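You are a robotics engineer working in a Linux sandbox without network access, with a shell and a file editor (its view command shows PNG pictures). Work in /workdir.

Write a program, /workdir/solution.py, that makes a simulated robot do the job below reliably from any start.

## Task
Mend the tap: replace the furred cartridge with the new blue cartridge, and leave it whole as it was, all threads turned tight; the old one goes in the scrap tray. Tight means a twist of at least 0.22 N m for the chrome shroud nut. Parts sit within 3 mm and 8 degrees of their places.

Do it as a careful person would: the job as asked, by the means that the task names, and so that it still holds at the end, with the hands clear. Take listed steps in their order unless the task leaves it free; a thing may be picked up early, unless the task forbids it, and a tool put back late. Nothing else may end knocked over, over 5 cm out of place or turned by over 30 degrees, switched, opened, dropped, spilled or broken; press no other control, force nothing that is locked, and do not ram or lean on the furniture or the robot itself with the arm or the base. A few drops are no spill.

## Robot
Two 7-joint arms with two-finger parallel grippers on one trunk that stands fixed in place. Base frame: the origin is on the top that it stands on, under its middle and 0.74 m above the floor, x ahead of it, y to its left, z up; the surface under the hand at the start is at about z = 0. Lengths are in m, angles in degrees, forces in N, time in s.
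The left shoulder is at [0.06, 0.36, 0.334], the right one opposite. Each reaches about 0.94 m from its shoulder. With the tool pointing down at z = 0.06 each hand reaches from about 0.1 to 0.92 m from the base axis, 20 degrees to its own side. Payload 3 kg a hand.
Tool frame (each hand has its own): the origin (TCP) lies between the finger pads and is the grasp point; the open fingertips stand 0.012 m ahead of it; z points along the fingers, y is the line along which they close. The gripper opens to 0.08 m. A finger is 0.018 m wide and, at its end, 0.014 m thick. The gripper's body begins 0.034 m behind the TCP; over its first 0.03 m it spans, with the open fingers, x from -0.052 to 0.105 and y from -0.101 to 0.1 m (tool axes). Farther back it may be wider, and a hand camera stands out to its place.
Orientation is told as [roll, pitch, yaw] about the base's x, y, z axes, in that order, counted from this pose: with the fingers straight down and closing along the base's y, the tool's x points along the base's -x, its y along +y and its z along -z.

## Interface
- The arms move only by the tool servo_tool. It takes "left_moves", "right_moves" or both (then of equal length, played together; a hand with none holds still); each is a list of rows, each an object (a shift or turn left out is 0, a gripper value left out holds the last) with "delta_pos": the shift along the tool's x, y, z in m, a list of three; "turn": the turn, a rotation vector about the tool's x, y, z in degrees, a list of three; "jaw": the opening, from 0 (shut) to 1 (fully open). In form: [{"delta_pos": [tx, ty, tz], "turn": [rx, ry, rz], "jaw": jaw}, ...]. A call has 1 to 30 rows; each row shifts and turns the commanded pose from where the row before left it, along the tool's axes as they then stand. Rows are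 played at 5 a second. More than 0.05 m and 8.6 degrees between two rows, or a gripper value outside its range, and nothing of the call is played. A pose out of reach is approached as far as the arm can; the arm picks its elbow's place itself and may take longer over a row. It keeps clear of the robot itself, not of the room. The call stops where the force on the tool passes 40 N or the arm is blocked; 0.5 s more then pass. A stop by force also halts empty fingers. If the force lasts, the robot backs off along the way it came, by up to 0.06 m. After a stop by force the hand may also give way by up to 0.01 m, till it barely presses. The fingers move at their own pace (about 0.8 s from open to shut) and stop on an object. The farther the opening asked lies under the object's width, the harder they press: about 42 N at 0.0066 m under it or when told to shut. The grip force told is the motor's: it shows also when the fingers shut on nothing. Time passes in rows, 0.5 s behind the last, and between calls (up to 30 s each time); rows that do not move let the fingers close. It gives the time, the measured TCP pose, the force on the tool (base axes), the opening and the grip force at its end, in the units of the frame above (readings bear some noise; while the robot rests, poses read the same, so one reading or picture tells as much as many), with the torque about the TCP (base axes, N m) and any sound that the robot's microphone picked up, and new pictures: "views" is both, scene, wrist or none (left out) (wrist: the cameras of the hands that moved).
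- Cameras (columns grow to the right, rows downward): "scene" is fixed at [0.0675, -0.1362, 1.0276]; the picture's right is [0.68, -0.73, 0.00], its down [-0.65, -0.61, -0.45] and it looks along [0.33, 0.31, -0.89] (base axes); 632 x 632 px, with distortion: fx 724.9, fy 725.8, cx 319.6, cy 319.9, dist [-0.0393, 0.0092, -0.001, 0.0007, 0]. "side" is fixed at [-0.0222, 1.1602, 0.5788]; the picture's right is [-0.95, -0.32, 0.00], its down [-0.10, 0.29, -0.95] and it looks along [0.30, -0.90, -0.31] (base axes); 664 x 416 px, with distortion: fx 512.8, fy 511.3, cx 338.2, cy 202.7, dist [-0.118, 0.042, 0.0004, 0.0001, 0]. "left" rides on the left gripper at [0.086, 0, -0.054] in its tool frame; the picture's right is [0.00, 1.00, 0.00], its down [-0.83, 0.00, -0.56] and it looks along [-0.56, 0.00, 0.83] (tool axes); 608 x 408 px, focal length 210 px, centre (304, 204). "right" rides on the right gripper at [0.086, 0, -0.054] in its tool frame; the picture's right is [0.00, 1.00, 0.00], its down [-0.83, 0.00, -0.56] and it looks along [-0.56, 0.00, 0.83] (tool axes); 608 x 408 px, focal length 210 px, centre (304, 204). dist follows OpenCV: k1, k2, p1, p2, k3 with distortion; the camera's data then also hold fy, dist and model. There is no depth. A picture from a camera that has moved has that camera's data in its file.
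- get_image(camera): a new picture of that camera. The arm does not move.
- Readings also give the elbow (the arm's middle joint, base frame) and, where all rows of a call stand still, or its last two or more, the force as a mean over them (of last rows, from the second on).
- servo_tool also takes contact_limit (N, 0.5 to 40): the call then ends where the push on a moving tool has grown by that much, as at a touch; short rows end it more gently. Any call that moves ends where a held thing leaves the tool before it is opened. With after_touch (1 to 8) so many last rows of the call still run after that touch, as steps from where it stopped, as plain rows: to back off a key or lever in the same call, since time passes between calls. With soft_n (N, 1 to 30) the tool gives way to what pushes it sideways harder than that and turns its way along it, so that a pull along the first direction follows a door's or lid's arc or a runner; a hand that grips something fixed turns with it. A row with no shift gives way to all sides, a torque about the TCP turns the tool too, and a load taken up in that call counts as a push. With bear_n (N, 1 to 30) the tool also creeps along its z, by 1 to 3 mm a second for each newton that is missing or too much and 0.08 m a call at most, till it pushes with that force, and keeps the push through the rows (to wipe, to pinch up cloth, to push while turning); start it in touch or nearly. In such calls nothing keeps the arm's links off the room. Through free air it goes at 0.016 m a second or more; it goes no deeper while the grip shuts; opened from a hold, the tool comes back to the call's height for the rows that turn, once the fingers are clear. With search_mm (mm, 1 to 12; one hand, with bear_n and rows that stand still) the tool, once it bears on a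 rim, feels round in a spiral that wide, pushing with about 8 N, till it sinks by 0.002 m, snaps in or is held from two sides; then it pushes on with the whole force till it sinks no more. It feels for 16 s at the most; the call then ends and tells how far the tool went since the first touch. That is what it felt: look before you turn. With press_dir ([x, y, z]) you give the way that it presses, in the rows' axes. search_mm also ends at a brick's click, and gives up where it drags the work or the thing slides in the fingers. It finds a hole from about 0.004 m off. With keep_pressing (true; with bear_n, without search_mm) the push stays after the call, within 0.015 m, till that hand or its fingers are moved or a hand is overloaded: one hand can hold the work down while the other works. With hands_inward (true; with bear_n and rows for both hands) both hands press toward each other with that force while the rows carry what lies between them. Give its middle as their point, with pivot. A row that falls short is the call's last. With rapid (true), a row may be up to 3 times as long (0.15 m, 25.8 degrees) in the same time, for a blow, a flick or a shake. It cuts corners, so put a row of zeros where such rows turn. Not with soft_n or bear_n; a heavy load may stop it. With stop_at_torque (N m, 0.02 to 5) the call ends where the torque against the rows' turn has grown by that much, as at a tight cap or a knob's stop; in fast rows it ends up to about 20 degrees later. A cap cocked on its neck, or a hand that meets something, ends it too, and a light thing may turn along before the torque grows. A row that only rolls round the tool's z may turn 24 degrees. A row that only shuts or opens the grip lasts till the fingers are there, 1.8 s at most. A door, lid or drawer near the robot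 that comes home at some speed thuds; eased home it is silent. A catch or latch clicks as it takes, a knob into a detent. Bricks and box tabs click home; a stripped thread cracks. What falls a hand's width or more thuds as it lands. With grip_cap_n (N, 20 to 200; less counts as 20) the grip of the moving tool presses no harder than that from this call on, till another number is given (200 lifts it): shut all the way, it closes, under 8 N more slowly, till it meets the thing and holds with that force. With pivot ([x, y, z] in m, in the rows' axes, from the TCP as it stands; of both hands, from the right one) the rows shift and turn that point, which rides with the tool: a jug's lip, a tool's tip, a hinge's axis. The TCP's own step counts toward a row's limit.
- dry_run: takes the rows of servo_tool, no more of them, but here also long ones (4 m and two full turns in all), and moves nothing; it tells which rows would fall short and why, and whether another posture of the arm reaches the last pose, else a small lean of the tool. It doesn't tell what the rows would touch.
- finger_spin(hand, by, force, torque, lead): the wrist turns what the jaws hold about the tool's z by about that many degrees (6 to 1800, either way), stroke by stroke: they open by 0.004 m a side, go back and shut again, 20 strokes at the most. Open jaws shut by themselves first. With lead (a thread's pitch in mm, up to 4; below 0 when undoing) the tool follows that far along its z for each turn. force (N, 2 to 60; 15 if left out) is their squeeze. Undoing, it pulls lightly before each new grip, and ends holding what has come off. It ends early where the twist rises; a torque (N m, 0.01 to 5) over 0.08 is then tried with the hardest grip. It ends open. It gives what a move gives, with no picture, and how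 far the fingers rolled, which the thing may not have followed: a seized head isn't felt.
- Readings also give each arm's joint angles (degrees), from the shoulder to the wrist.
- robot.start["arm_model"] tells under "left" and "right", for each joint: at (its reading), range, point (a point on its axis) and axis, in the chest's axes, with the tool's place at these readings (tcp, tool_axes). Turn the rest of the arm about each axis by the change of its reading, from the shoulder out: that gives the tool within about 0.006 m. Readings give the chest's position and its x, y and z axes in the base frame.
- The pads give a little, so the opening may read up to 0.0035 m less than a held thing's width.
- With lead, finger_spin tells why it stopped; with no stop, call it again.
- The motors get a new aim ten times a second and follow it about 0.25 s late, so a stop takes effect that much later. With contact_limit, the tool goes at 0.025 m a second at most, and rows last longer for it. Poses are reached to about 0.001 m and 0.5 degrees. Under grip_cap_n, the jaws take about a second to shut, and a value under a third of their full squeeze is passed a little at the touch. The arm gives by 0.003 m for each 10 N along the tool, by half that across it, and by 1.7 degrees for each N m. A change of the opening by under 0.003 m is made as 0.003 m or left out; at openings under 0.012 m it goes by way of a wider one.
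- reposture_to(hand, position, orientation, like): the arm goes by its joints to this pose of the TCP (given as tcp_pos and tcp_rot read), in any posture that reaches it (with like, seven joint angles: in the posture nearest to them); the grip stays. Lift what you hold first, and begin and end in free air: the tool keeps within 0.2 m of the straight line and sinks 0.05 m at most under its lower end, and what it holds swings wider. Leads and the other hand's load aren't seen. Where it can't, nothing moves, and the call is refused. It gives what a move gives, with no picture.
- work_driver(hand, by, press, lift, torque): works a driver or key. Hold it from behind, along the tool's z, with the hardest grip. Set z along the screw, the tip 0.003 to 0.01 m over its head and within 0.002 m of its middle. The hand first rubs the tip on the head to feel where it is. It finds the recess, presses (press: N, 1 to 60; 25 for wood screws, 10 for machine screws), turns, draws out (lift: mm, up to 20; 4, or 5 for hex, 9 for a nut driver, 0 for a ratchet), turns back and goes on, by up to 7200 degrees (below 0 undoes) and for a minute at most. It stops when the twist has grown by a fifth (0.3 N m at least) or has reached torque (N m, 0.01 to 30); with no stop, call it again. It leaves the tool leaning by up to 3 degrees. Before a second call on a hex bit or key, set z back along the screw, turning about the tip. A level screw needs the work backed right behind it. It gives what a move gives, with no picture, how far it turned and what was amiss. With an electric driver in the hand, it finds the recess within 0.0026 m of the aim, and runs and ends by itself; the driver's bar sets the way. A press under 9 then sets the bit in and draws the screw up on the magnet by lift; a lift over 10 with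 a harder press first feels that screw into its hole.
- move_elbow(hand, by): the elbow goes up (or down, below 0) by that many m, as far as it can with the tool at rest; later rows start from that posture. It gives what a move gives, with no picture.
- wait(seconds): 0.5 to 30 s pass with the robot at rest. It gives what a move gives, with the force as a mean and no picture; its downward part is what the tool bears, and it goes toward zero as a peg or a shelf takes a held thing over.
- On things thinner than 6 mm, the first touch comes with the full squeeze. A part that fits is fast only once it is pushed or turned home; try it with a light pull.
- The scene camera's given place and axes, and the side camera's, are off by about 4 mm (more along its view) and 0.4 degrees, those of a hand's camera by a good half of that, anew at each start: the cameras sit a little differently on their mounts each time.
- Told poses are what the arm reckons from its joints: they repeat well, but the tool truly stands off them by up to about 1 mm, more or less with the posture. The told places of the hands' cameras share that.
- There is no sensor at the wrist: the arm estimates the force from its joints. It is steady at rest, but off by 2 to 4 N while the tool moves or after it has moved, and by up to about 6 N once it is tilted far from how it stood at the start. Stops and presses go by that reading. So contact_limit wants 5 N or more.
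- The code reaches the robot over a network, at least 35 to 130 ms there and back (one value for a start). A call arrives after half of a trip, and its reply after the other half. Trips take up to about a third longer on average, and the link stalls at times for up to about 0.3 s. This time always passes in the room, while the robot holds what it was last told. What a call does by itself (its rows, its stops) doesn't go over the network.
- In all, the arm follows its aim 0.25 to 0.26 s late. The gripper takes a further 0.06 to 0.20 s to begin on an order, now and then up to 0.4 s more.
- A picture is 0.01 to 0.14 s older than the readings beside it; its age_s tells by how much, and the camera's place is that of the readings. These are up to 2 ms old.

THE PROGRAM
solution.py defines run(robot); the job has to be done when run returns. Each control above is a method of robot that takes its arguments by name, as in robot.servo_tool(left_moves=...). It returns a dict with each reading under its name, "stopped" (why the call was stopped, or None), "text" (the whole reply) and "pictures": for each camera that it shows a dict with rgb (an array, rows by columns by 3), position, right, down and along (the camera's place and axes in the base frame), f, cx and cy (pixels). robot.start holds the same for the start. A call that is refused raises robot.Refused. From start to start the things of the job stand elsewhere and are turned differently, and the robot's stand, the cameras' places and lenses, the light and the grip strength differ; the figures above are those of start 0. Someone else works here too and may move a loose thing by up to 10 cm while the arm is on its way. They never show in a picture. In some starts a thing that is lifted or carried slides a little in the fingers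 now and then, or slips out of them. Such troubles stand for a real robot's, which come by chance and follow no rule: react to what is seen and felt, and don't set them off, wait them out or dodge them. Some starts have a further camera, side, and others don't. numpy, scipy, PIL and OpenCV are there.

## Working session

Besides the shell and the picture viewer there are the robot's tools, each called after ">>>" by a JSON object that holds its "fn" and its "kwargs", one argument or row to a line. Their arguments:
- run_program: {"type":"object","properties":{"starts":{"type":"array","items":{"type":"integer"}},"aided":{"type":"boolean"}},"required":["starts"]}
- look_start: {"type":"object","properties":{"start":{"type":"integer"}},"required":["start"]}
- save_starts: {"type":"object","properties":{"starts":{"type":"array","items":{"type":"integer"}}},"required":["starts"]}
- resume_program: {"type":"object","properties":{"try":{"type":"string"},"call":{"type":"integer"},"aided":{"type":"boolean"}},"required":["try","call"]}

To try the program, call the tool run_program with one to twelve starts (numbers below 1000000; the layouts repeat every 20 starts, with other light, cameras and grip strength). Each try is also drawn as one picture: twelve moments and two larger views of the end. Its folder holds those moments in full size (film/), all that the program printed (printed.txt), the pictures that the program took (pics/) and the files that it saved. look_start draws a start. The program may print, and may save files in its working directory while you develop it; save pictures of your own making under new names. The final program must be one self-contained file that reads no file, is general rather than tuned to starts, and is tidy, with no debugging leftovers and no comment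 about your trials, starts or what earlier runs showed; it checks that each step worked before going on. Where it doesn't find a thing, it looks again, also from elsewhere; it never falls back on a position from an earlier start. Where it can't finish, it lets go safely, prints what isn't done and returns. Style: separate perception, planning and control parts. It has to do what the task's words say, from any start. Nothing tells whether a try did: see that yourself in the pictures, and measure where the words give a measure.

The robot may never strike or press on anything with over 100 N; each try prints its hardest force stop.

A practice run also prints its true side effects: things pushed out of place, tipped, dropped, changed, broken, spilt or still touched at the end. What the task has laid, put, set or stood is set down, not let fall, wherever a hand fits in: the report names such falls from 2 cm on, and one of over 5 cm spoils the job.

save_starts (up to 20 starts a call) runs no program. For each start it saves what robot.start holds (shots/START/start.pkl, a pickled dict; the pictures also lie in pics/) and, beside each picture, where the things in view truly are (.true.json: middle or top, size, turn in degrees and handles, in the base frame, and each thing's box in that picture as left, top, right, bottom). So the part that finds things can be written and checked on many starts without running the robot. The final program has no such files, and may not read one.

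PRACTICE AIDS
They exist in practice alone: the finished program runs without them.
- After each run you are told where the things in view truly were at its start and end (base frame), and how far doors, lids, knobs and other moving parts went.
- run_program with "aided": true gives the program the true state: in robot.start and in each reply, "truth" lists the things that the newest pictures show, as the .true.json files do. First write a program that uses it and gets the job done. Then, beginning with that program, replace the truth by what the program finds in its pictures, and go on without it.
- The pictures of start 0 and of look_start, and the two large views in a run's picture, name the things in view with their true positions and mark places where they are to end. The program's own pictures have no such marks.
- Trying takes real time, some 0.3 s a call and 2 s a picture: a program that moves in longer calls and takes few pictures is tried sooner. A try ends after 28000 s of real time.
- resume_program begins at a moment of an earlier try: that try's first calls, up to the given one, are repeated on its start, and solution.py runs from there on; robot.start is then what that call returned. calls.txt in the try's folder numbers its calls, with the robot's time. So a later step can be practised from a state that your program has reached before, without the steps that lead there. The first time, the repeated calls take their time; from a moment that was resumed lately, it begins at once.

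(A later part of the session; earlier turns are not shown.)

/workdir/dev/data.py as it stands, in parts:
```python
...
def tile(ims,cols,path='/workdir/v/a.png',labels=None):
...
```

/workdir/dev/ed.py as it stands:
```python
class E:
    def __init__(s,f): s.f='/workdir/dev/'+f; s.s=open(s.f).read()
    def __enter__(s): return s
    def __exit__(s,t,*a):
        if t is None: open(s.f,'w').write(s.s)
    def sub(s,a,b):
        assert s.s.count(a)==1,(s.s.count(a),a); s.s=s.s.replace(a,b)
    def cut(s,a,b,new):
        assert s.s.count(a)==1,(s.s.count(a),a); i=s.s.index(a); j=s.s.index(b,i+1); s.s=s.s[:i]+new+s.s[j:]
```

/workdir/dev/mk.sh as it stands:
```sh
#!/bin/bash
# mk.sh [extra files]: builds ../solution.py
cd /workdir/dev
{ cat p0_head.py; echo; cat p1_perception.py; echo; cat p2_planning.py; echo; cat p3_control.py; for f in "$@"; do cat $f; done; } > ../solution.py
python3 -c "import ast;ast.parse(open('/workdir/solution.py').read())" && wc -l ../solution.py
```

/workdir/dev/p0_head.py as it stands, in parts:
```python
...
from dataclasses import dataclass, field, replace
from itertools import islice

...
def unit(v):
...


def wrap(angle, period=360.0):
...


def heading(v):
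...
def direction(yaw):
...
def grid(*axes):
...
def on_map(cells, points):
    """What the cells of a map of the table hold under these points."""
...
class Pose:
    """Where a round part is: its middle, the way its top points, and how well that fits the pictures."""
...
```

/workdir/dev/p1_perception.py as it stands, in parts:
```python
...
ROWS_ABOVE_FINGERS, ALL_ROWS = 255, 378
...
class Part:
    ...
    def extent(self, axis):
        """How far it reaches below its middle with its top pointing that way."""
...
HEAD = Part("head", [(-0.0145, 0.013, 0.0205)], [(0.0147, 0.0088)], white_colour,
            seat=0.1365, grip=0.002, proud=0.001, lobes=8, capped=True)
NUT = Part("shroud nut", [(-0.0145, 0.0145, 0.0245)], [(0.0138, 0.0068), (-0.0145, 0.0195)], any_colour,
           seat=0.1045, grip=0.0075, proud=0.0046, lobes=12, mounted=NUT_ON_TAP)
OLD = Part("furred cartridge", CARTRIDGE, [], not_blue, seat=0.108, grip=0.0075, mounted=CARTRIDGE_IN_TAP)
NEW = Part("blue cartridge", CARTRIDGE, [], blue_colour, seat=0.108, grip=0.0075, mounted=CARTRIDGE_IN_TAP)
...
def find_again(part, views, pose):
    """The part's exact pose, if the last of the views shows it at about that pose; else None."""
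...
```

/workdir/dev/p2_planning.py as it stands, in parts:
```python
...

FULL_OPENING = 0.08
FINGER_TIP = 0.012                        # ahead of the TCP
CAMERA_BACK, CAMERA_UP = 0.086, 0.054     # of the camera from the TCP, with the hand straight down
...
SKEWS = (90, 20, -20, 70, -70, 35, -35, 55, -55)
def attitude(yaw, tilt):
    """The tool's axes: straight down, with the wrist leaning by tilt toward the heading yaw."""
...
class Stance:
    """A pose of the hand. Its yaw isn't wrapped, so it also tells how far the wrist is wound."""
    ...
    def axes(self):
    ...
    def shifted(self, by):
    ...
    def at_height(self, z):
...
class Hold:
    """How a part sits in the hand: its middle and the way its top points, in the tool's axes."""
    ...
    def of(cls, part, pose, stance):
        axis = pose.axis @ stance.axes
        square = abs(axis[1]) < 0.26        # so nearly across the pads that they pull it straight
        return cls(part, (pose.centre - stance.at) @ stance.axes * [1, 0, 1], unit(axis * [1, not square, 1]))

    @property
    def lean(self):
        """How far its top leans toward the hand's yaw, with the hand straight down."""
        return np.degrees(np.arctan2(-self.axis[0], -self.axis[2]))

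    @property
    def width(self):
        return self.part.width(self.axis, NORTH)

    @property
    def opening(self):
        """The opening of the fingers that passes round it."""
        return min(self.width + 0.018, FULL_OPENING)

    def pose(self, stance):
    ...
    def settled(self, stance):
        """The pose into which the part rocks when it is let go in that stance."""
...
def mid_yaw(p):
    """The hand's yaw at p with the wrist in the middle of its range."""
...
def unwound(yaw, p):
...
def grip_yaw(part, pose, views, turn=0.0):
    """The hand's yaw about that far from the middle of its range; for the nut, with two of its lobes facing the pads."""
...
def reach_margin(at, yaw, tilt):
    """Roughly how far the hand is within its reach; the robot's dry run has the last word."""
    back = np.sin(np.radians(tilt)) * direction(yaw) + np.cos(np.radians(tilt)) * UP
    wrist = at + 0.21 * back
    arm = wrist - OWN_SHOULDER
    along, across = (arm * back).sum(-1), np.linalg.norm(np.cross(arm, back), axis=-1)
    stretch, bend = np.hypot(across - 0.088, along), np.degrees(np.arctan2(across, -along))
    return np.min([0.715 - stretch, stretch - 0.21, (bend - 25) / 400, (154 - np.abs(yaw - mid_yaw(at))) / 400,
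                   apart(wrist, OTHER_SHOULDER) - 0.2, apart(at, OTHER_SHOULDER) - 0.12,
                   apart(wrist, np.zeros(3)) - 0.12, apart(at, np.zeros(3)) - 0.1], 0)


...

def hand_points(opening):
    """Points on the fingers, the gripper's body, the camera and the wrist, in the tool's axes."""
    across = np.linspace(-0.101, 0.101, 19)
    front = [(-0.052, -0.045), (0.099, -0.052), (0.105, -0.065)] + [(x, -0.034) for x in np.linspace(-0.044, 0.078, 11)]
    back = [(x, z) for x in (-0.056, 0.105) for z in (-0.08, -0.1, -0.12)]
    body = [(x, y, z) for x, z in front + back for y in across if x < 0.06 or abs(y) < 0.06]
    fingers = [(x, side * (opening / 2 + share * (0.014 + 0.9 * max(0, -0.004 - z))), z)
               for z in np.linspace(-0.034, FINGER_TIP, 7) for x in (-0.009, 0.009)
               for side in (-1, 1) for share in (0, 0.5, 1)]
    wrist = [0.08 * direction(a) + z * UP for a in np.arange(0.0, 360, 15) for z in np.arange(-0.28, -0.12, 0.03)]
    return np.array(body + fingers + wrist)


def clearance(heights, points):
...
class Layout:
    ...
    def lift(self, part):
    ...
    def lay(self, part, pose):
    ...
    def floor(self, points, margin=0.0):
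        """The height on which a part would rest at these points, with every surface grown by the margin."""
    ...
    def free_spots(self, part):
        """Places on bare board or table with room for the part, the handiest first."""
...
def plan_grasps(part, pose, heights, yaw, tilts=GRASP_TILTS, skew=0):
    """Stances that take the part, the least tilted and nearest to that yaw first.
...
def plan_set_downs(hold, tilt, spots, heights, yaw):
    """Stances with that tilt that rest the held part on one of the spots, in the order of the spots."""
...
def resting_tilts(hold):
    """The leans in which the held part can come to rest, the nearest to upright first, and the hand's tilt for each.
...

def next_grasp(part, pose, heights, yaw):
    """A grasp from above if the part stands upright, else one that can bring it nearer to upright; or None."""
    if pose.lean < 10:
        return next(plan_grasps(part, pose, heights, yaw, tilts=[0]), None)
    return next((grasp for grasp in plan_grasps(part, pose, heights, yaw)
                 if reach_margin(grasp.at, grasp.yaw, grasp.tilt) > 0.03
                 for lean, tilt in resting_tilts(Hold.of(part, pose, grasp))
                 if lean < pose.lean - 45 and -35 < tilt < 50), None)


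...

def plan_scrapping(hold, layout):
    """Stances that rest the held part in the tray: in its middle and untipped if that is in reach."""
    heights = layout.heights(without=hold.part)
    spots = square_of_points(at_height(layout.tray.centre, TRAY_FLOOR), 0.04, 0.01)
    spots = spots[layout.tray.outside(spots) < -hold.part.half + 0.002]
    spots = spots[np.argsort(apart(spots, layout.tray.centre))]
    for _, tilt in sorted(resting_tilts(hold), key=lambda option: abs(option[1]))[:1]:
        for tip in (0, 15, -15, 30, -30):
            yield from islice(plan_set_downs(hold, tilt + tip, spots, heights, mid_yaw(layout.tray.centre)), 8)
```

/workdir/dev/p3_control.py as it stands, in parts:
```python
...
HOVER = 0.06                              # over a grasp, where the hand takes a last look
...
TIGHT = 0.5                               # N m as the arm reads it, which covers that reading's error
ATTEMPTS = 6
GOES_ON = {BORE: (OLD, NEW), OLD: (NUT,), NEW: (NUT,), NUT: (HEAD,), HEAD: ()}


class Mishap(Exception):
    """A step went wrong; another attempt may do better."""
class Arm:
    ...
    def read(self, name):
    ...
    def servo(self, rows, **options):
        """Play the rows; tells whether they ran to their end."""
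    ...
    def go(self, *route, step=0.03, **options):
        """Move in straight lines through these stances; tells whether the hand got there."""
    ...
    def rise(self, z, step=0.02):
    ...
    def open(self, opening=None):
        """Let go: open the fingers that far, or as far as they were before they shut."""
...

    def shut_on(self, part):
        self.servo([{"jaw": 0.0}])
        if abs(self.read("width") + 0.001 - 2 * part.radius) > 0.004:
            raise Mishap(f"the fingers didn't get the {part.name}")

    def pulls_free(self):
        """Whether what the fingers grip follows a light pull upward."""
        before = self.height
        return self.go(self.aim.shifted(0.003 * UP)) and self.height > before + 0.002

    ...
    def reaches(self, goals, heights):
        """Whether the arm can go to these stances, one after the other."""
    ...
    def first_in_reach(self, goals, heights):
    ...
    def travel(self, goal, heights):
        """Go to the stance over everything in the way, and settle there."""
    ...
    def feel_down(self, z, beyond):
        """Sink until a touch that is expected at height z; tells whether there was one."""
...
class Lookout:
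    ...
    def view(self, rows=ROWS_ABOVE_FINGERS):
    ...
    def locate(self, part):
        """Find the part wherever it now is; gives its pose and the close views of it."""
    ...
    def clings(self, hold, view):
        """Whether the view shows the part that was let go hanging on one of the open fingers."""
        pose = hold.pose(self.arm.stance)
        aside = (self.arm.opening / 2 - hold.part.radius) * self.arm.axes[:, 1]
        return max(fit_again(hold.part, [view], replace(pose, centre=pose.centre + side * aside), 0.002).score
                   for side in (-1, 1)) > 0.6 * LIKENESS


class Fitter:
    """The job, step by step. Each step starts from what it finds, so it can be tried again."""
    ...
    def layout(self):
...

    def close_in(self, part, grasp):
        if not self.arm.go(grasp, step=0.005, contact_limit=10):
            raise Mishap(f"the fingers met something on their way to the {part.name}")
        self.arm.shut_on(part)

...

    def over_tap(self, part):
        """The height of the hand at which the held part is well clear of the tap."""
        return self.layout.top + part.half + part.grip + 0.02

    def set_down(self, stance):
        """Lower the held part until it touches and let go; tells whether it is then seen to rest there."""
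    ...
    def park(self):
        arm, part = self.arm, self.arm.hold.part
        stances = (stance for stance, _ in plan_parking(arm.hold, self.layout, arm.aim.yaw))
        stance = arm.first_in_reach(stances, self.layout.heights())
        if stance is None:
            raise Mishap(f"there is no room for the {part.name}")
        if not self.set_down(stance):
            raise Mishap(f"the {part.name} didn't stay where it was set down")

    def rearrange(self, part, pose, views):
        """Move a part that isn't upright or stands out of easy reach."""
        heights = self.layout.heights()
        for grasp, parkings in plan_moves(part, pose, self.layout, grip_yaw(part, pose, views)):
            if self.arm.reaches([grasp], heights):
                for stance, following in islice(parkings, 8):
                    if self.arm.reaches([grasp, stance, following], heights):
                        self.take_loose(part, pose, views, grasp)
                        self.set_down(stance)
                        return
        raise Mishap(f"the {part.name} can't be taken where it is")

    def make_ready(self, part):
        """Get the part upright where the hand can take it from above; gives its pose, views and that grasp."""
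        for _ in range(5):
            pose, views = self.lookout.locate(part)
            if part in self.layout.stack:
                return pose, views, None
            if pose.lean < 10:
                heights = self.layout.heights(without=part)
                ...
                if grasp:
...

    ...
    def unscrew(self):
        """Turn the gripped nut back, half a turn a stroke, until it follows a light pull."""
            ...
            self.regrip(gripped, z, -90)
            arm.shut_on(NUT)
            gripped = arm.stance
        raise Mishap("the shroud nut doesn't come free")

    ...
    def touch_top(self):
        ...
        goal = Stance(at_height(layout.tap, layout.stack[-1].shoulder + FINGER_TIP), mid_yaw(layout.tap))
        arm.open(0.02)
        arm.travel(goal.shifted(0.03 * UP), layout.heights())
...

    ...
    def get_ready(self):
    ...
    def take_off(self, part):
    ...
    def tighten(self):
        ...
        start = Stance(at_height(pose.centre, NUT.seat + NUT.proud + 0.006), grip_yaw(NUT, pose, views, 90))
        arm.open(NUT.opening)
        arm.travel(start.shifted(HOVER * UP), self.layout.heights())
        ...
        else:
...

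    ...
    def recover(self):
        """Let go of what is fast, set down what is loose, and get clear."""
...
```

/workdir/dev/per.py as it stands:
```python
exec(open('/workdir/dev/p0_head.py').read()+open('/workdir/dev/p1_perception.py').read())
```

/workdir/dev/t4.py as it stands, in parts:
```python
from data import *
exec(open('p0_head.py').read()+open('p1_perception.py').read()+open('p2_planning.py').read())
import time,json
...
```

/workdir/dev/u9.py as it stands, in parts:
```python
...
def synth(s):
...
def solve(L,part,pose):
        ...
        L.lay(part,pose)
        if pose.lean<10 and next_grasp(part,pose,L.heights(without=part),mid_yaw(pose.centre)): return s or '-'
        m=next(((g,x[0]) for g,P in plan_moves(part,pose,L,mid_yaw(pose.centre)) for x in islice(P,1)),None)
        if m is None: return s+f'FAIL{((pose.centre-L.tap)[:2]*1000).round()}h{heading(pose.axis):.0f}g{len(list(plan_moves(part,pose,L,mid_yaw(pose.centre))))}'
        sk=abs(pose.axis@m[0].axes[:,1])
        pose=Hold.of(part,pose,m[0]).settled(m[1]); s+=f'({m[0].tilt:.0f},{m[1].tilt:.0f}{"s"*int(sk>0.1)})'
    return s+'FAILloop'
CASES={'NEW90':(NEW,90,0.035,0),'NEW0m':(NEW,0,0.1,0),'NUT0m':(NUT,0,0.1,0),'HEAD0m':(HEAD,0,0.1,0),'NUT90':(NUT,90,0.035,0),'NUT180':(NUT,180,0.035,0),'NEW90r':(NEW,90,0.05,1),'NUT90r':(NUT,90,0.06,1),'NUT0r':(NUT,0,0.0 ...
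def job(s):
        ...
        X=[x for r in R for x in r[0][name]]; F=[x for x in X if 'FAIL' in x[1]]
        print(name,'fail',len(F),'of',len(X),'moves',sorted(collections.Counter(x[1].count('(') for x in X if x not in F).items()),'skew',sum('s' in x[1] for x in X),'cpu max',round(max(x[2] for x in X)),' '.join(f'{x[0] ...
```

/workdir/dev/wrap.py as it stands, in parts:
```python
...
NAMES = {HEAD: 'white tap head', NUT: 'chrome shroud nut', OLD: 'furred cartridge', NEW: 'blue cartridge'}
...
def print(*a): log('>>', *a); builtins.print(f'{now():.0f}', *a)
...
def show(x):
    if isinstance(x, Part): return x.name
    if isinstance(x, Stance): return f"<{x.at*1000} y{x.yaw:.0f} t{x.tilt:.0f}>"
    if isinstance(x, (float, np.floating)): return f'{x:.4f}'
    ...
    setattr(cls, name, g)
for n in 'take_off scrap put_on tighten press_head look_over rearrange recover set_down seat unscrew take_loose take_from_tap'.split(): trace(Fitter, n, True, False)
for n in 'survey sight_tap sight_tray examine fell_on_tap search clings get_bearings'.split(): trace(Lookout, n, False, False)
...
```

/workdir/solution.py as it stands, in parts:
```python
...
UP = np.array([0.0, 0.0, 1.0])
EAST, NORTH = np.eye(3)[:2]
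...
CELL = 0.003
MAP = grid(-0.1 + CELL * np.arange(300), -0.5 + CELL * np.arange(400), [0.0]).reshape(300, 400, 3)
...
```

```bash
cd /workdir/dev; cat > /tmp/e.py <<'EOF'
from ed import E
with E('p2_planning.py') as e:
    e.cut('def next_grasp(','def plan_scrapping','''def grasp_from_above(part, pose, heights, yaw):
    return next(plan_grasps(part, pose, heights, yaw, tilts=[0]), None)


def righting_grasp(part, pose, heights, yaw):
    """A grasp by which the part can be brought nearer to upright; or None."""
    return next((grasp for grasp in (plan_grasps(part, pose, heights, yaw) if pose.lean > 10 else ())
                 if reach_margin(grasp.at, grasp.yaw, grasp.tilt) > 0.03
                 for lean, tilt in resting_tilts(Hold.of(part, pose, grasp))
                 if lean < pose.lean - 45 and -35 < tilt < 50), None)


def plan_parking(hold, layout, yaw, tilts=None):
    """Stances that rest the held part on a free spot, each with the grasp by which the job can go on from there."""
    heights = layout.heights(without=hold.part, tray_filled=OLD in layout.stack)
    spots = layout.free_spots(hold.part)
    for tilt in tilts or [tilt for _, tilt in resting_tilts(hold)]:
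        stances = list(plan_set_downs(hold, tilt, spots, heights, yaw))
        for next_grasp in (righting_grasp, grasp_from_above):
            for stance in stances:
                grasp = next_grasp(hold.part, hold.settled(stance), heights, stance.yaw)
                if grasp:
                    yield stance, grasp


def plan_moves(part, pose, layout, yaw):
    """Grasps, each with its set-downs, that bring an awkward part nearer to upright, else to a better place."""
    heights = layout.heights(without=part)
    options = {}
    for grasp in plan_grasps(part, pose, heights, yaw):
        for lean, tilt in resting_tilts(Hold.of(part, pose, grasp)):
            strain = max(grasp.tilt, -1.5 * grasp.tilt, tilt, -1.5 * tilt)
            if lean < pose.lean + 45:
                options.setdefault((lean, round(strain), round(tilt)), []).append(grasp)
    for (_, _, tilt), grasps in sorted(options.items()):
        for grasp in grasps[:3]:
            yield grasp, plan_parking(Hold.of(part, pose, grasp), layout, grasp.yaw, [tilt])
    for skew in SKEWS if abs(pose.axis[2]) < 0.5 else ():
        for grasp in islice(plan_grasps(part, pose, heights, yaw, skew=skew), 3):
            yield grasp, plan_parking(Hold.of(part, pose, grasp), layout, grasp.yaw, [grasp.tilt])


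''')
EOF
PYTHONPATH=. python3 /tmp/e.py; sed -i 's/and next_grasp(/and grasp_from_above(/' u9.py; export OMP_NUM_THREADS=1; time timeout 570 python3 u9.py 3 NEW90 NUT180 NUT90 NEW90r
```

```text
NEW90 fail 2 of 60 moves [(1, 10), (2, 45), (3, 3)] skew 16 cpu max 4 19:[-184.116.]h147g0 19:(15,15)(0,0)(0,0)(0,0)(0,0)loop
NUT180 fail 0 of 60 moves [(2, 48), (3, 10), (4, 2)] skew 0 cpu max 4 
NUT90 fail 0 of 60 moves [(1, 30), (2, 26), (3, 4)] skew 14 cpu max 1 
NEW90r fail 17 of 60 moves [(1, 4), (2, 34), (3, 5)] skew 20 cpu max 9 2:[-78.62.]h65g0 3:[10.56.]h133g0 4:(0,0)(0,0)(0,0)(0,0)(0,0)loop 5:[-90.55.]h80g0 6:[-76.47.]h143g0 9:[-86.55.]h-34g0 11:[-110.43.]h-109g0 11:[-75.65.]h12g0 13:[-32.39.]h151g0 13:[-81.37.]h109g0 14:[-25.50.]h61g0 15:[-75.51.]h72g0
real	2m2.975s
user	3m52.796s
sys	0m4.041s
```

```bash
cd /workdir/dev; cat > /tmp/e.py <<'EOF'
from ed import E
with E('p2_planning.py') as e:
    e.sub('FULL_OPENING = 0.08\n','FULL_OPENING, ASTRIDE = 0.08, 0.018\n')
    e.sub('def plan_scrapping','''def plan_drags(part, pose, layout, yaw):
    """Pairs of stances between which the fingertips, resting on a cramped part, slide it to where it can be taken."""
    heights = layout.heights(without=part)
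    low, high, radius = part.drums[0]
    top = at_height(pose.centre + (low + high) / 2 * pose.axis, pose.centre[2] + part.extent(-pose.axis))
    rim = top + (radius - 0.003) * direction(np.arange(0, 360, 30))
    for length, way in grid([0.04, 0.06, 0.09], np.arange(0, 360, 20)):
        path = np.linspace(0, length, 8)[:, None, None] * direction(way)
        blocked = (on_map(heights, rim + path) > layout.floor(pose.centre) + 0.005).sum(1)
        freed = replace(pose, centre=pose.centre + 0.8 * path[-1, 0])
        if blocked[-1] or blocked.max() > blocked[0] or not any(plan_grasps(part, freed, heights, yaw)):
            continue
        for tilt, turn in grid([0, 20, -20, 35, 50], sorted(range(-180, 180, 15), key=abs)):
            hand = hand_points(ASTRIDE) @ attitude(yaw + turn, tilt).T
            at = top - hand[hand[:, 2] < hand[:, 2].min() + 1e-4].mean(0)
            start = Stance(at, unwound(yaw + turn, at), tilt)
            if clearance(heights, at + hand + path).min() > 0 < reach_margin(at + path[:, 0], start.yaw, tilt).min():
                yield start, start.shifted(path[-1, 0])


def plan_scrapping''')
    e.sub('''    return np.min([0.715 - stretch, stretch - 0.21, (bend - 25) / 400, (154 - np.abs(yaw - mid_yaw(at))) / 400,''','''    return np.min([0.715 - stretch, stretch - 0.21, (bend - 25) / 400, (154 - np.abs(yaw - mid_yaw(at))) / 400,''')
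    e.sub('def hand_points(opening):','@cache\ndef hand_points(opening):')
with E('p0_head.py') as e:
    e.sub('from itertools import islice','from functools import cache\nfrom itertools import islice')
with E('p2_planning.py') as e:
    e.sub('return min(self.width + 0.018, FULL_OPENING)','return round(min(self.width + 0.018, FULL_OPENING), 3)')
s=open('u9.py').read()
s=s.replace("""        if m is None: return""","""        if m is None:
            d=next(plan_drags(part,pose,L,mid_yaw(pose.centre)),None)
            if d:
                c=pose.centre+d[1].at-d[0].at; pose=Pose(at_height(c,L.floor(c)+part.extent(pose.axis)),pose.axis); s+=f'(D{d[0].tilt})'; continue
            return""").replace("'cpu max'","'drags',collections.Counter(x[1].split('(D')[1].split(')')[0] for x in X if 'D' in x[1]),'cpu max'")
open('u9.py','w').write(s)
EOF
PYTHONPATH=. python3 /tmp/e.py; export OMP_NUM_THREADS=1; time timeout 570 python3 u9.py 4 NEW90 HEAD0m NUT0m NUT0r NEW90r NUT90r
```

```text
NEW90 fail 3 of 80 moves [(1, 13), (2, 58), (3, 6)] skew 26 drags Counter({'0': 1, '35': 1}) cpu max 3 19:(D35)(30,30s)(0,0)(0,0)(0,0)loop 19:(15,15)(0,0)(0,0)(0,0)(0,0)loop 19:(15,15s)(0,0)(0,0)(0,0)(0,0)loop
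HEAD0m fail 0 of 80 moves [(0, 48), (1, 27), (2, 5)] skew 0 drags Counter({'20': 3, '35': 1}) cpu max 1 
NUT0m fail 0 of 80 moves [(0, 56), (1, 23), (2, 1)] skew 0 drags Counter() cpu max 1 
NUT0r fail 8 of 80 moves [(0, 26), (1, 34), (2, 10), (3, 2)] skew 0 drags Counter({'0': 10, '35': 3}) cpu max 1 1:[-83.14.]h0g0 3:[-95.-32.]h0g0 4:[-102.28.]h0g0 4:[-106.38.]h0g0 7:[-99.-10.]h0g0 9:[-92.41.]h0g0 12:[-92.17.]h0g0 13:[-90.-10.]h0g0
NEW90r fail 14 of 80 moves [(1, 9), (2, 39), (3, 16), (4, 2)] skew 26 drags Counter({'20': 10, '50': 3, '0': 3}) cpu max 2 0:[-24.104.]h-96g0 1:[-19.106.]h145g0 3:[-85.64.]h-150g0 4:[-77.25.]h175g0 4:[-79.42.]h22g0 10:(D20)(-15,-15)(0,0)(0,0)(0,0)loop 13:[-77.16.]h-14g0 13:[-116.30.]h149g0 16:[-88.9.]h118g0 16:[-100.15.]h162g0 19:[-73.61.]h147g0 19:(0,0)(0,0)(0,0)(0,0)(0,0)loop
NUT90r fail 2 of 80 moves [(1, 29), (2, 44), (3, 5)] skew 34 drags Counter({'0': 3}) cpu max 1 11:[-114.-2.]h-43g0 17:[-86.-22.]h-143g0
real	2m14.420s
user	3m58.189s
sys	0m7.640s
```

```bash
cd /workdir/dev; cat > u12.py <<'EOF'
from u9 import *
for s in (19,10):
    L=synth(s); part=NEW; print({k.name:v.centre for k,v in L.loose.items()})
    pose=Pose(at_height(L.loose[NEW].centre,0.026),EAST); L.lay(part,pose); H=L.heights(without=part); sp=L.free_spots(part)
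    h=Hold.of(part,pose,Stance(pose.centre,0.,0))
    S=list(plan_set_downs(h,0,sp,H,90.)); R=[(x,righting_grasp(part,h.settled(x),H,x.yaw)) for x in S]; print(len(S),[(x.at[:2],round(g.yaw),g.tilt) for x,g in R if g][:6],sum(g is not None for _,g in R))
    for t1,y in ((-30,0),(-38,0),(45,180),(52,180),(56,180),(-30,180),(52,0)):
        h=Hold.of(part,pose,Stance(pose.centre-0.003*EAST,float(y),t1))
        for lean,t in resting_tilts(h):
            if lean==0: print(t1,round(t),len(list(plan_parking(h,L,90.,[t]))))
EOF
python3 u12.py
```

```text
{'blue cartridge': array([0.18, 0.22, 0.04]), 'head': array([0.21, 0.06, 0.03]), 'shroud nut': array([ 0.22, -0.03,  0.01]), 'furred cartridge': array([0.36, 0.33, 0.05])}
103 [] 0
-30 48 21
52 -26 53
{'blue cartridge': array([0.22, 0.32, 0.04]), 'head': array([0.21, 0.1 , 0.03]), 'shroud nut': array([0.22, 0.01, 0.01]), 'furred cartridge': array([0.36, 0.38, 0.05])}
98 [] 0
-30 48 24
52 -26 56
```

```bash
cd /workdir/dev; cat > u12.py <<'EOF'
from u9 import *
ims=[]
for s in (19,10):
    L=synth(s); part=NEW; L.lift(NEW); H=L.heights()
    im=cv2.applyColorMap(np.clip(H/0.15*255,0,255).astype(np.uint8),cv2.COLORMAP_JET)
    def dot(p,c):
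        i,j=np.rint((p[:2]-MAP[0,0,:2])/CELL).astype(int); im[i-1:i+1,j-1:j+1]=c
    for p in L.free_spots(NEW): dot(p,(255,255,255) if reach_margin(p+0.014*UP,mid_yaw(p),0.)>0.005 else (120,120,120))
    for p in MAP[50:200:6,30:330:6].reshape(-1,3):
        if on_map(H,p)>0.02: continue
        best=0
        for y in range(0,360,30):
            pose=Pose(at_height(p,L.floor(p)+0.0139),direction(float(y)))
            for g in plan_grasps(NEW,pose,H,mid_yaw(p),[-30,45,52,56]):
                if resting_tilts(Hold.of(NEW,pose,g))[0][0]==0: best=max(best,reach_margin(g.at,g.yaw,g.tilt))
        if best: dot(p+[0.004,0.004,0],(0,255,0) if best>0.03 else (0,0,255))
    ims.append(cv2.resize(im[220:20:-1,340:20:-1,::-1],None,fx=1.7,fy=1.7,interpolation=cv2.INTER_NEAREST))
tile(ims,2,'/workdir/v/b.png')
EOF
python3 u12.py
```

```text
(no output)
```

View /workdir/v/b.png

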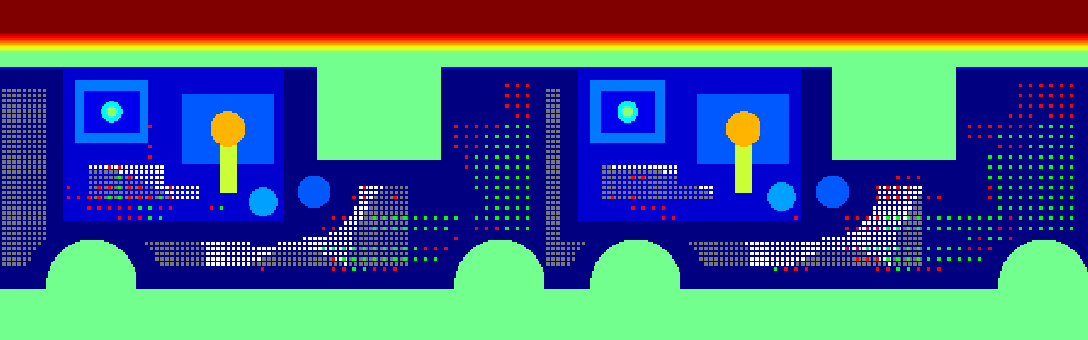

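```bash
cd /workdir/dev; cat > /tmp/e.py <<'EOF'
from ed import E
with E('p2_planning.py') as e:
    e.cut('def righting_grasp(','def plan_drags','''def righting_grasp(part, pose, heights, yaw):
    """A grasp by which the part can be brought nearer to upright; or None."""
    return next((grasp for grasp in plan_grasps(part, pose, heights, yaw)
                 if reach_margin(grasp.at, grasp.yaw, grasp.tilt) > 0.02
                 for lean, tilt in resting_tilts(Hold.of(part, pose, grasp))
                 if lean < pose.lean - 45 and -35 < tilt < 50), None)


def plan_parking(hold, tilt, layout, yaw, next_grasp=grasp_from_above):
    """Stances that rest the held part on a free spot, each with the grasp by which the job can go on from there."""
    heights = layout.heights(without=hold.part, tray_filled=OLD in layout.stack)
    for stance in plan_set_downs(hold, tilt, layout.free_spots(hold.part), heights, yaw):
        grasp = next_grasp(hold.part, hold.settled(stance), heights, stance.yaw)
        if grasp:
            yield stance, grasp


def plan_moves(part, pose, layout, yaw):
    """Grasps, each with its set-downs, that bring an awkward part nearer to upright, else to a better place."""
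    heights = layout.heights(without=part)
    options = {}
    for grasp in plan_grasps(part, pose, heights, yaw):
        for lean, tilt in resting_tilts(Hold.of(part, pose, grasp)):
            strain = max(grasp.tilt, -1.5 * grasp.tilt, tilt, -1.5 * tilt)
            options.setdefault((lean, round(strain), round(tilt)), []).append(grasp)
    for rank, skew in enumerate(SKEWS if abs(pose.axis[2]) < 0.5 else ()):
        for grasp in islice(plan_grasps(part, pose, heights, yaw, skew=skew), 3):
            options.setdefault((90, 100 + rank, grasp.tilt), []).append(grasp)
    aims = [(0, grasp_from_above)] + list(product((90, 180), (righting_grasp, grasp_from_above)))
    for (wanted, next_grasp), ((lean, _, tilt), grasps) in product(aims, sorted(options.items())):
        for grasp in grasps[:3] if lean == wanted < pose.lean + 45 else ():
            yield grasp, plan_parking(Hold.of(part, pose, grasp), tilt, layout, grasp.yaw, next_grasp)


''')
with E('p0_head.py') as e:
    e.sub('import islice','import islice, product')
EOF
PYTHONPATH=. python3 /tmp/e.py; sed -i 's/plan_parking(h,L,/plan_parking(h,0,L,/' u9.py; export OMP_NUM_THREADS=1; time timeout 570 python3 u9.py 4 NEW90 NUT180 NUT90 NUT180r
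```

```text
NEW90 fail 0 of 80 moves [(1, 13), (2, 64), (3, 2), (4, 1)] skew 27 drags Counter({'0': 1, '35': 1}) cpu max 4 
NUT180 fail 0 of 80 moves [(2, 70), (3, 8), (4, 2)] skew 0 drags Counter() cpu max 4 
NUT90 fail 0 of 80 moves [(1, 35), (2, 42), (3, 3)] skew 19 drags Counter() cpu max 1 
NUT180r fail 2 of 80 moves [(2, 63), (3, 11), (4, 4)] skew 0 drags Counter({'0': 2, '20': 1}) cpu max 4 3:[-84.-11.]h-106g0 13:[-90.-10.]h-69g0
real	2m17.508s
user	4m18.864s
sys	0m7.768s
```

```bash
cd /workdir/dev; cat > /tmp/e.py <<'EOF'
from ed import E
with E('p2_planning.py') as e:
    e.sub('''        axis = pose.axis @ stance.axes
        square = abs(axis[1]) < 0.26        # so nearly across the pads that they pull it straight
        return cls(part, (pose.centre - stance.at) @ stance.axes * [1, 0, 1], unit(axis * [1, not square, 1]))
''','''        axis = pose.axis @ stance.axes
        if abs(axis[1]) < 0.26:             # so nearly along the pads that they pull it straight
            axis = unit(axis * [1, 0, 1])
        return cls(part, (pose.centre - stance.at) @ stance.axes * [1, 0, 1], axis)

    @classmethod
    def from_above(cls, part):
        return cls(part, part.grip * UP, -UP)

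    @property
    def askew(self):
        return self.axis[1] != 0
''')
with E('p3_control.py') as e:
    e.sub('FULL_OPENING = 0.08\n','')
    e.cut('    def shut_on(self, part):','    def pulls_free','''    def shut_on(self, hold):
        """Shut the fingers, and check by their opening that they have the part in that way."""
        self.servo([{"jaw": 0.0}])
        width = self.read("width") + 0.001
        if not (width > 0.02 if hold.askew else abs(width - hold.width) < 0.004):
            raise Mishap(f"the fingers didn't get the {hold.part.name}")

''')
    e.sub('aside = (self.arm.opening / 2 - hold.part.radius) * self.arm.axes[:, 1]','aside = (self.arm.opening - hold.width) / 2 * self.arm.axes[:, 1]')
    e.cut('    def close_in(self, part, grasp):','    def over_tap','''    def close_in(self, hold, grasp):
        if not self.arm.go(grasp, step=0.005, contact_limit=10):
            raise Mishap(f"the fingers met something on their way to the {hold.part.name}")
        self.arm.shut_on(hold)

    def take_loose(self, part, pose, views, grasp):
        arm, hold = self.arm, Hold.of(part, pose, grasp)
        arm.open(hold.opening)
        arm.travel(grasp.shifted(HOVER * UP), self.layout.heights())
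        seen = find_again(part, views + [self.lookout.view(ALL_ROWS)], pose)
        if seen is None:
            raise Mishap(f"the {part.name} isn't where it was")
        self.close_in(hold, grasp.shifted(seen.centre - pose.centre))
        self.layout.lift(part)
        arm.hold = Hold.of(part, seen, arm.stance)
        arm.rise(arm.height + 0.02, step=0.005)

    def take_from_tap(self, part, pose, views):
        arm, layout, hold = self.arm, self.layout, Hold.from_above(part)
        grasp = Stance(pose.centre + part.grip * UP, grip_yaw(part, pose, views, -90 if part is NUT else 0))
        arm.open(hold.opening)
        arm.travel(grasp.shifted(HOVER * UP), layout.heights())
        self.close_in(hold, grasp)
        if part is NUT and not (pose.centre[2] > NUT.seat + 0.003 and arm.pulls_free()):
            self.unscrew()
        layout.lift(part)
        arm.hold = hold
        if not arm.go(arm.aim.at_height(self.over_tap(part)), step=0.003):
            arm.open()
            raise Mishap(f"the {part.name} doesn't come off")

''')
    e.sub('''        stances = (stance for stance, _ in plan_parking(arm.hold, self.layout, arm.aim.yaw))
''','''        stances = (stance for _, tilt in resting_tilts(arm.hold)
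                   for stance, _ in islice(plan_parking(arm.hold, tilt, self.layout, arm.aim.yaw), 15))
''')
    e.cut('    def rearrange(self','    def make_ready','''    def drag(self, part, pose, start, end):
        """Rest the fingertips on the part in one stance, and slide it along to the other."""
        arm, shift = self.arm, end.at - start.at
        arm.open(ASTRIDE)
        arm.travel(start.shifted(0.025 * UP), self.layout.heights())
        if not arm.feel_down(start.at[2], 0.006):
            raise Mishap(f"the {part.name} isn't where it was")
        pressed = arm.aim.shifted(-0.001 * UP)
        arm.go(pressed, pressed.shifted(shift), step=0.004)
        self.layout.lay(part, replace(pose, centre=pose.centre + shift))
        arm.rise(start.at[2] + HOVER)

    def rearrange(self, part, pose, views):
        """Move a part that isn't upright or stands out of easy reach."""
        heights, yaw = self.layout.heights(), grip_yaw(part, pose, views)
        for grasp, parkings in plan_moves(part, pose, self.layout, yaw):
            for stance, following in islice(parkings, 8):
                if self.arm.reaches([grasp, stance, following], heights):
                    self.take_loose(part, pose, views, grasp)
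                    self.set_down(stance)
                    return
                if not self.arm.reaches([grasp], heights):
                    break
        for start, end in islice(plan_drags(part, pose, self.layout, yaw), 40):
            if self.arm.reaches([start, end], heights):
                self.drag(part, pose, start, end)
                return
        raise Mishap(f"the {part.name} can't be taken where it is")

''')
    e.sub('''            arm.shut_on(NUT)
            gripped = arm.stance
        raise''','''            arm.shut_on(NUT_HOLD)
            gripped = arm.stance
        raise''')
    e.sub('arm.open(NUT.opening)','arm.open(NUT_HOLD.opening)')
    e.sub('arm.shut_on(NUT)','arm.shut_on(NUT_HOLD)')
    e.sub('arm.open(0.02)','arm.open(ASTRIDE)')
    e.sub('ATTEMPTS = 6\n','ATTEMPTS = 6\nNUT_HOLD = Hold.from_above(NUT)\n')
with E('p2_planning.py') as e:
    e.sub('FULL_OPENING, ASTRIDE = 0.08, 0.018','FULL_OPENING, ASTRIDE = 0.08, 0.02')
with E('wrap.py') as e:
    e.sub("rearrange recover","rearrange drag recover")
    e.sub("    if isinstance(x, Stance)","    if isinstance(x, Hold): return x.part.name\n    if isinstance(x, Stance)")
EOF
PYTHONPATH=. python3 /tmp/e.py; grep -n "opening" p3_control.py | head -20
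cat > x6.py <<'EOF'
def mend(self):
    self.get_ready(); L=self.layout; arm=self.arm
    def truth(part):
        x=TRUTH[NAMES[part]]; return np.array(x['centre'])*1000, x['tilt'], x['yaw']
    def drag(part, way, tilt, turn, length=0.04):
        pose,views=self.lookout.locate(part); a=truth(part)
        low,high,r=part.drums[0]
        top=at_height(pose.centre+(low+high)/2*pose.axis, pose.centre[2]+part.extent(-pose.axis))
        base=heading(pose.axis) if pose.lean>45 else mid_yaw(top)
        way=direction(base+way if pose.lean>45 else float(way))
        if pose.lean>45 and way@(np.array([0.16,0.1,0])-top)<0: way=-way
        yaw=min(unwound(base+turn+np.array([0.,180]),top),key=lambda y:abs(y-mid_yaw(top)))
        hand=hand_points(ASTRIDE)@attitude(yaw,tilt).T
        s=Stance(top-hand[hand[:,2]<hand[:,2].min()+1e-4].mean(0),yaw,tilt)
        self.drag(part,pose,s,s.shifted(length*way)); self.lookout.locate(part)
        print('DRAG',part.name,'tilt',tilt,'turn',turn,'asked',length*way*1000,'got',truth(part)[0]-a[0],a[1:],truth(part)[1:])
    def skewed(part, skew):
        pose,views=self.lookout.locate(part); H=L.heights(without=part)
        g=arm.first_in_reach(plan_grasps(part,pose,H,mid_yaw(pose.centre),skew=skew),H)
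        if g is None: return print('no grasp',skew)
        s=arm.first_in_reach((s for s,_ in plan_parking(Hold.of(part,pose,g),g.tilt,L,g.yaw,righting_grasp)),H)
        self.take_loose(part,pose,views,g); w=arm.read('width'); want=arm.hold.settled(s); ok=self.set_down(s); p,_=self.lookout.locate(part)
        print('SKEW',skew,g.tilt,'width',w,ok,(p.centre-want.centre)*1000,round(wrap(heading(p.axis)-heading(want.axis))),round(p.lean))
    steps=[lambda:drag(NEW,0,0,0,0.03),lambda:drag(NEW,90,0,0,0.03),lambda:drag(NEW,90,20,90,0.03),lambda:skewed(NEW,90),lambda:skewed(NEW,35),lambda:skewed(NEW,-55),lambda:skewed(NEW,70),
           lambda:self.take_off(HEAD),lambda:drag(HEAD,180,0,0,0.03),lambda:drag(HEAD,90,35,0,0.03),lambda:self.take_off(NUT),lambda:drag(NUT,90,0,0,0.03),lambda:drag(NUT,270,35,0,0.03)]
    for s in steps:
        try: s()
        except Mishap as m: print('MISHAP',m); self.recover()
Fitter.mend=mend
EOF
./mk.sh wrap.py x6.py
```

```text
23:        self.opening = FULL_OPENING
114:    def open(self, opening=None):
116:        self.hold, self.opening = None, opening or self.opening
117:        if abs(self.read("width") - self.opening) > 0.003:
118:            self.servo([{"jaw": self.opening / FULL_OPENING}])
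121:        """Shut the fingers, and check by their opening that they have the part in that way."""
317:        aside = (self.arm.opening - hold.width) / 2 * self.arm.axes[:, 1]
344:        arm.open(hold.opening)
357:        arm.open(hold.opening)
579:        arm.open(NUT_HOLD.opening)
1644 ../solution.py
```

>>> {"fn": "run_program", "kwargs": {
  "starts": [11],
  "aided": true
}}

```text
start 11: the program ran to its end; ended at 526 s after 290 calls; force stops 1, the hardest at 40 N; side effects: none; picture: runs/037_start11/film.png
truly, at the start (base frame, m): blue cartridge middle [0.173, 0.065, 0.014], turned -91.0 degrees; chrome shroud nut middle [0.385, -0.03, 0.104], turned -90.0 degrees; white tap head middle [0.385, -0.03, 0.137], turned -90.0 degrees; scrap top [0.351, 0.149, 0.016], turned -178.0 degrees; pillar tap leaflet middle [0.604, 0.076, 0.133], turned -90.0 degrees; yellow t-shirt middle [0.437, -0.295, 0.022], its own corners (two of the hem, then the upper outer ends) [[0.386, -0.318, 0.003], [0.441, -0.289, 0.002], [0.469, -0.357, 0.001], [0.393, -0.18, 0.002]], the middle of its top edge [0.482, -0.26, 0.002], 22% lying open; scrap tray middle [0.351, 0.149, 0.023], turned -178.0 degrees; tap parts board middle [0.355, 0.065, 0.006], turned -90.0 degrees; pillar tap body middle [0.357, -0.03, 0.057], turned -90.0 degrees
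truly, at the end (base frame, m): blue cartridge middle [0.179, 0.12, 0.014], turned -106.0 degrees; chrome shroud nut middle [0.26, -0.095, 0.027], turned 3.0 degrees; white tap head middle [0.166, -0.011, 0.015], turned -164.0 degrees; furred cartridge middle [0.385, -0.03, 0.108], turned -90.0 degrees; scrap top [0.351, 0.149, 0.016], turned -178.0 degrees; pillar tap body middle [0.357, -0.03, 0.057], turned -90.0 degrees; tap parts board middle [0.355, 0.065, 0.006], turned -90.0 degrees; yellow t-shirt middle [0.437, -0.295, 0.022], its own corners (two of the hem, then the upper outer ends) [[0.386, -0.318, 0.003], [0.441, -0.289, 0.002], [0.469, -0.357, 0.001], [0.393, -0.18, 0.002]], the middle of its top edge [0.482, -0.26, 0.002], 22% lying open; scrap tray middle [0.351, 0.149, 0.023], turned -178.0 degrees; pillar tap leaflet middle [0.604, 0.076, 0.133], turned -90.0 degrees
107 MISHAP the blue cartridge isn't where it was
129 MISHAP the blue cartridge isn't where it was
163 DRAG blue cartridge tilt 20 turn 90 asked [ 1.3 30.  -0. ] got [0. 5. 0.] (90, -92.0) (90, -92.0)
172 no grasp 90
213 SKEW 35 0 width 0.0403 False [ 1.  17.6  0.6] 0 90
222 no grasp -55
232 no grasp 70
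315 DRAG head tilt 0 turn 0 asked [-30.   0.   0.] got [-31.   0.   0.] (0, -165.0) (0, -165.0)
345 DRAG head tilt 35 turn 0 asked [ 0. 30.  0.] got [ 1. 21.  0.] (0, -165.0) (0, -164.0)
496 DRAG shroud nut tilt 0 turn 0 asked [ 0. 30.  0.] got [0. 1. 0.] (0, 1.0) (0, 1.0)
526 DRAG shroud nut tilt 35 turn 0 asked [ -0. -30.   0.] got [0. 0. 0.] (0, 1.0) (0, 3.0)
```

```bash
cd /workdir/dev; grep -n "drag\|feel_down\|note\|>>" ../runs/037_start11/log.txt | sed -E 's/ +/ /g' | cut -c1-210
```

```text
10: 95.6 drag(blue cartridge,.,<[185.6 65.7 39.8] y178 t0>,<[155.6 66.7 39.8] y178 t0>)
11: 107.2 feel_down(0.0398,0.0060) -> False <[185.2 66.4 35.1] y178 t-0> w 19.8 F [-0.8 0.6 5.9] Tz 0.0
12: 107.2 >> MISHAP the blue cartridge isn't where it was
17: 119.4 drag(blue cartridge,.,<[185.4 66.8 39.8] y178 t0>,<[186.6 96.7 39.8] y178 t0>)
18: 128.9 feel_down(0.0398,0.0060) -> False <[185.4 67.1 35.4] y178 t0> w 19.8 F [-2.6 2.4 5.7] Tz -0.14
19: 128.9 >> MISHAP the blue cartridge isn't where it was
24: 141.2 drag(blue cartridge,.,<[185.5 62.6 42.2] y87 t20>,<[186.8 92.5 42.2] y87 t20>)
25: 149.7 feel_down(0.0422,0.0060) -> True <[185.2 62.8 41.9] y87 t20> w 19.7 F [ 0.5 -0.4 1.8] Tz -0.19
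28: 162.6 >> DRAG blue cartridge tilt 20 turn 90 asked [ 1.3 30. -0. ] got [0. 5. 0.] (90, -92.0) (90, -92.0)
31: 171.7 >> no grasp 90
39: 202.9 feel_down(0.0140,0.0140) -> True <[188.9 106.1 14.5] y18 t0> w 40.2 F [-3.1 0. 2.4] Tz -0.1
46: 213.4 >> SKEW 35 0 width 0.0403 False [ 1. 17.6 0.6] 0 90
50: 222.5 >> no grasp -55
54: 231.6 >> no grasp 70
61: 267.8 note [385.1 -28.9 175. ] ['heard: pop']
63: 279.4 feel_down(0.0165,0.0140) -> True <[196.9 -30.9 16.9] y15 t-0> w 41.9 F [-0.9 1.2 2.2] Tz -0.13
68: 289.7 drag(head,.,<[196.3 -31.5 39.5] y112 t0>,<[166.3 -31.5 39.5] y112 t0>)
69: 298.1 feel_down(0.0395,0.0060) -> True <[196.8 -31.9 40.4] y112 t-0> w 20.0 F [-1.9 0.9 4.9] Tz -0.01
73: 315.4 >> DRAG head tilt 0 turn 0 asked [-30. 0. 0.] got [-31. 0. 0.] (0, -165.0) (0, -165.0)
76: 324.2 drag(head,.,<[165.2 -31.9 42.5] y117 t35>,<[165.2 -1.9 42.5] y117 t35>)
77: 332.2 feel_down(0.0425,0.0060) -> True <[165.2 -32. 43.3] y117 t35> w 20.0 F [-0.5 0. 3. ] Tz -0.02
80: 344.8 >> DRAG head tilt 35 turn 0 asked [ 0. 30. 0.] got [ 1. 21. 0.] (0, -165.0) (0, -164.0)
110: 457.9 feel_down(0.0340,0.0140) -> True <[260.4 -95.2 34.5] y76 t0> w 48.3 F [-1.8 0.7 4.9] Tz -0.13
115: 473.6 drag(shroud nut,.,<[261.2 -95. 53. ] y98 t0>,<[261.2 -65. 53. ] y98 t0>)
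116: 484.0 feel_down(0.0530,0.0060) -> True <[261.1 -95.3 53.2] y98 t-0> w 20.3 F [-1.6 0.5 2. ] Tz -0.23
117: 484.0 note [261. -82.2 53.8] ['stopped in row 7 (right hand): the force on the tool passed its limit at 40 N (the readings are from after the stop); the commande']
119: 495.5 >> DRAG shroud nut tilt 0 turn 0 asked [ 0. 30. 0.] got [0. 1. 0.] (0, 1.0) (0, 1.0)
121: 504.5 drag(shroud nut,.,<[260.7 -95.1 56. ] y98 t35>,<[ 260.7 -125.1 56. ] y98 t35>)
122: 512.8 feel_down(0.0560,0.0060) -> True <[261.2 -94.5 56.2] y98 t35> w 20.3 F [ 0.2 -0.1 5. ] Tz -0.18
124: 525.6 >> DRAG shroud nut tilt 35 turn 0 asked [ -0. -30. 0.] got [0. 0. 0.] (0, 1.0) (0, 3.0)
```

```bash
cd /workdir/dev; cat > /tmp/e.py <<'EOF'
from ed import E
with E('p2_planning.py') as e:
    e.sub('FULL_OPENING, ASTRIDE = 0.08, 0.02','FULL_OPENING, RAKE_OPENING = 0.08, 0.066')
    e.cut('def plan_drags','def plan_scrapping','''def plan_rakes(part, pose, layout, yaw):
    """Pairs of stances between which a fingertip pushes a cramped part to where it can be taken, each with that pose."""
    heights = layout.heights(without=part)
    body = pose.centre + np.mean(part.drums[0][:2]) * pose.axis
    rim = body + (part.radius - 0.003) * direction(np.arange(0, 360, 30))
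    top = min(pose.centre[2] + part.extent(-pose.axis), body[2] + part.radius)
    for length, way in grid([0.04, 0.06, 0.09], np.arange(0, 360, 10)):
        path = np.linspace(0, length, 8)[:, None] * direction(way)
        blocked = (on_map(heights, rim + path[:, None]) > layout.floor(pose.centre) + 0.005).sum(1)
        freed = replace(pose, centre=pose.centre + path[-1] - (RAKE_OPENING / 2 - part.radius) * direction(way))
        if blocked[-1] or blocked.max() > blocked[0] or not any(plan_grasps(part, freed, heights, yaw)):
            continue
        for depth, tilt, side in grid([0.012, 0.006], [0, 20, -20, 35, 50], [-90, 90]):
            hand = hand_points(RAKE_OPENING) @ attitude(way + side, tilt).T
            at = at_height(body, top - depth) - hand[hand[:, 2] < hand[:, 2].min() + 1e-4].mean(0)
            start = Stance(at, unwound(way + side, at), tilt)
            if clearance(heights, at + hand + path[:, None]).min() > -0.001 < reach_margin(at + path, start.yaw, tilt).min():
                yield start, start.shifted(path[-1]), freed


''')
with E('p3_control.py') as e:
    e.sub('''        arm.open(ASTRIDE)
        arm.travel(goal''','''        arm.open(0.02)
        arm.travel(goal''')
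    e.cut('    def drag(self','    def rearrange','''    def rake(self, part, start, end, freed):
        """Lower the open fingers round the part's top, and push it along with one of them."""
        arm = self.arm
        arm.open(RAKE_OPENING)
        arm.travel(start.shifted(0.025 * UP), self.layout.heights())
        if not arm.go(start, step=0.005, contact_limit=10):
            raise Mishap(f"the fingers met something on their way to the {part.name}")
        if arm.go(end, step=0.005, contact_limit=10):
            self.layout.lay(part, freed)
        arm.rise(start.at[2] + HOVER)

''')
    e.sub('''        for start, end in islice(plan_drags(part, pose, self.layout, yaw), 40):
            if self.arm.reaches([start, end], heights):
                self.drag(part, pose, start, end)
''','''        for start, end, freed in islice(plan_rakes(part, pose, self.layout, yaw), 40):
            if self.arm.reaches([start, end], heights):
                self.rake(part, start, end, freed)
''')
with E('wrap.py') as e: e.sub('rearrange drag','rearrange rake')
with E('u9.py') as e:
    e.sub('plan_drags','plan_rakes'); e.sub('c=pose.centre+d[1].at-d[0].at','c=d[2].centre')
EOF
PYTHONPATH=. python3 /tmp/e.py; export OMP_NUM_THREADS=1; time timeout 570 python3 u9.py 4 NEW90 HEAD0m NUT0m NUT0r NEW90r NUT90r
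```

```text
NEW90 fail 1 of 80 moves [(1, 13), (2, 64), (3, 2)] skew 26 drags Counter({'0.0': 1}) cpu max 4 19:[-184.116.]h147g0
HEAD0m fail 3 of 80 moves [(0, 48), (1, 27), (2, 2)] skew 0 drags Counter({'50.0': 1}) cpu max 1 2:[-95.69.]h0g0 11:[-88.-39.]h0g0 13:[-83.74.]h0g0
NUT0m fail 0 of 80 moves [(0, 56), (1, 23), (2, 1)] skew 0 drags Counter() cpu max 1 
NUT0r fail 12 of 80 moves [(0, 26), (1, 33), (2, 7), (3, 1), (4, 1)] skew 0 drags Counter({'20.0': 8, '50.0': 1}) cpu max 2 1:[-83.14.]h0g0 3:[-95.-32.]h0g0 4:[-102.28.]h0g0 4:[-90.81.]h0g0 4:[-106.38.]h0g0 7:[-99.-10.]h0g0 9:[-92.41.]h0g0 9:[-89.50.]h0g0 12:[-92.17.]h0g0 12:[-102.-36.]h0g0 13:[-90.-10.]h0g0 15:[-94.39.]h0g0
NEW90r fail 14 of 80 moves [(1, 9), (2, 42), (3, 14), (4, 1)] skew 26 drags Counter({'35.0': 7, '50.0': 3, '20.0': 3}) cpu max 10 0:[-24.104.]h-96g0 1:[-19.106.]h145g0 3:[-85.64.]h-150g0 4:[-77.25.]h175g0 4:[-79.42.]h22g0 10:[-139.109.]h139g0 12:[-87.29.]h-167g0 12:[-32.48.]h68g0 13:[-77.16.]h-14g0 13:[-116.30.]h149g0 16:[-88.9.]h118g0 16:[-100.15.]h162g0
NUT90r fail 3 of 80 moves [(1, 29), (2, 44), (3, 4)] skew 33 drags Counter({'35.0': 1, '20.0': 1}) cpu max 1 4:[-97.26.]h105g0 11:[-114.-2.]h-43g0 17:[-86.-22.]h-143g0
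real	2m20.202s
user	4m6.621s
sys	0m7.866s
```

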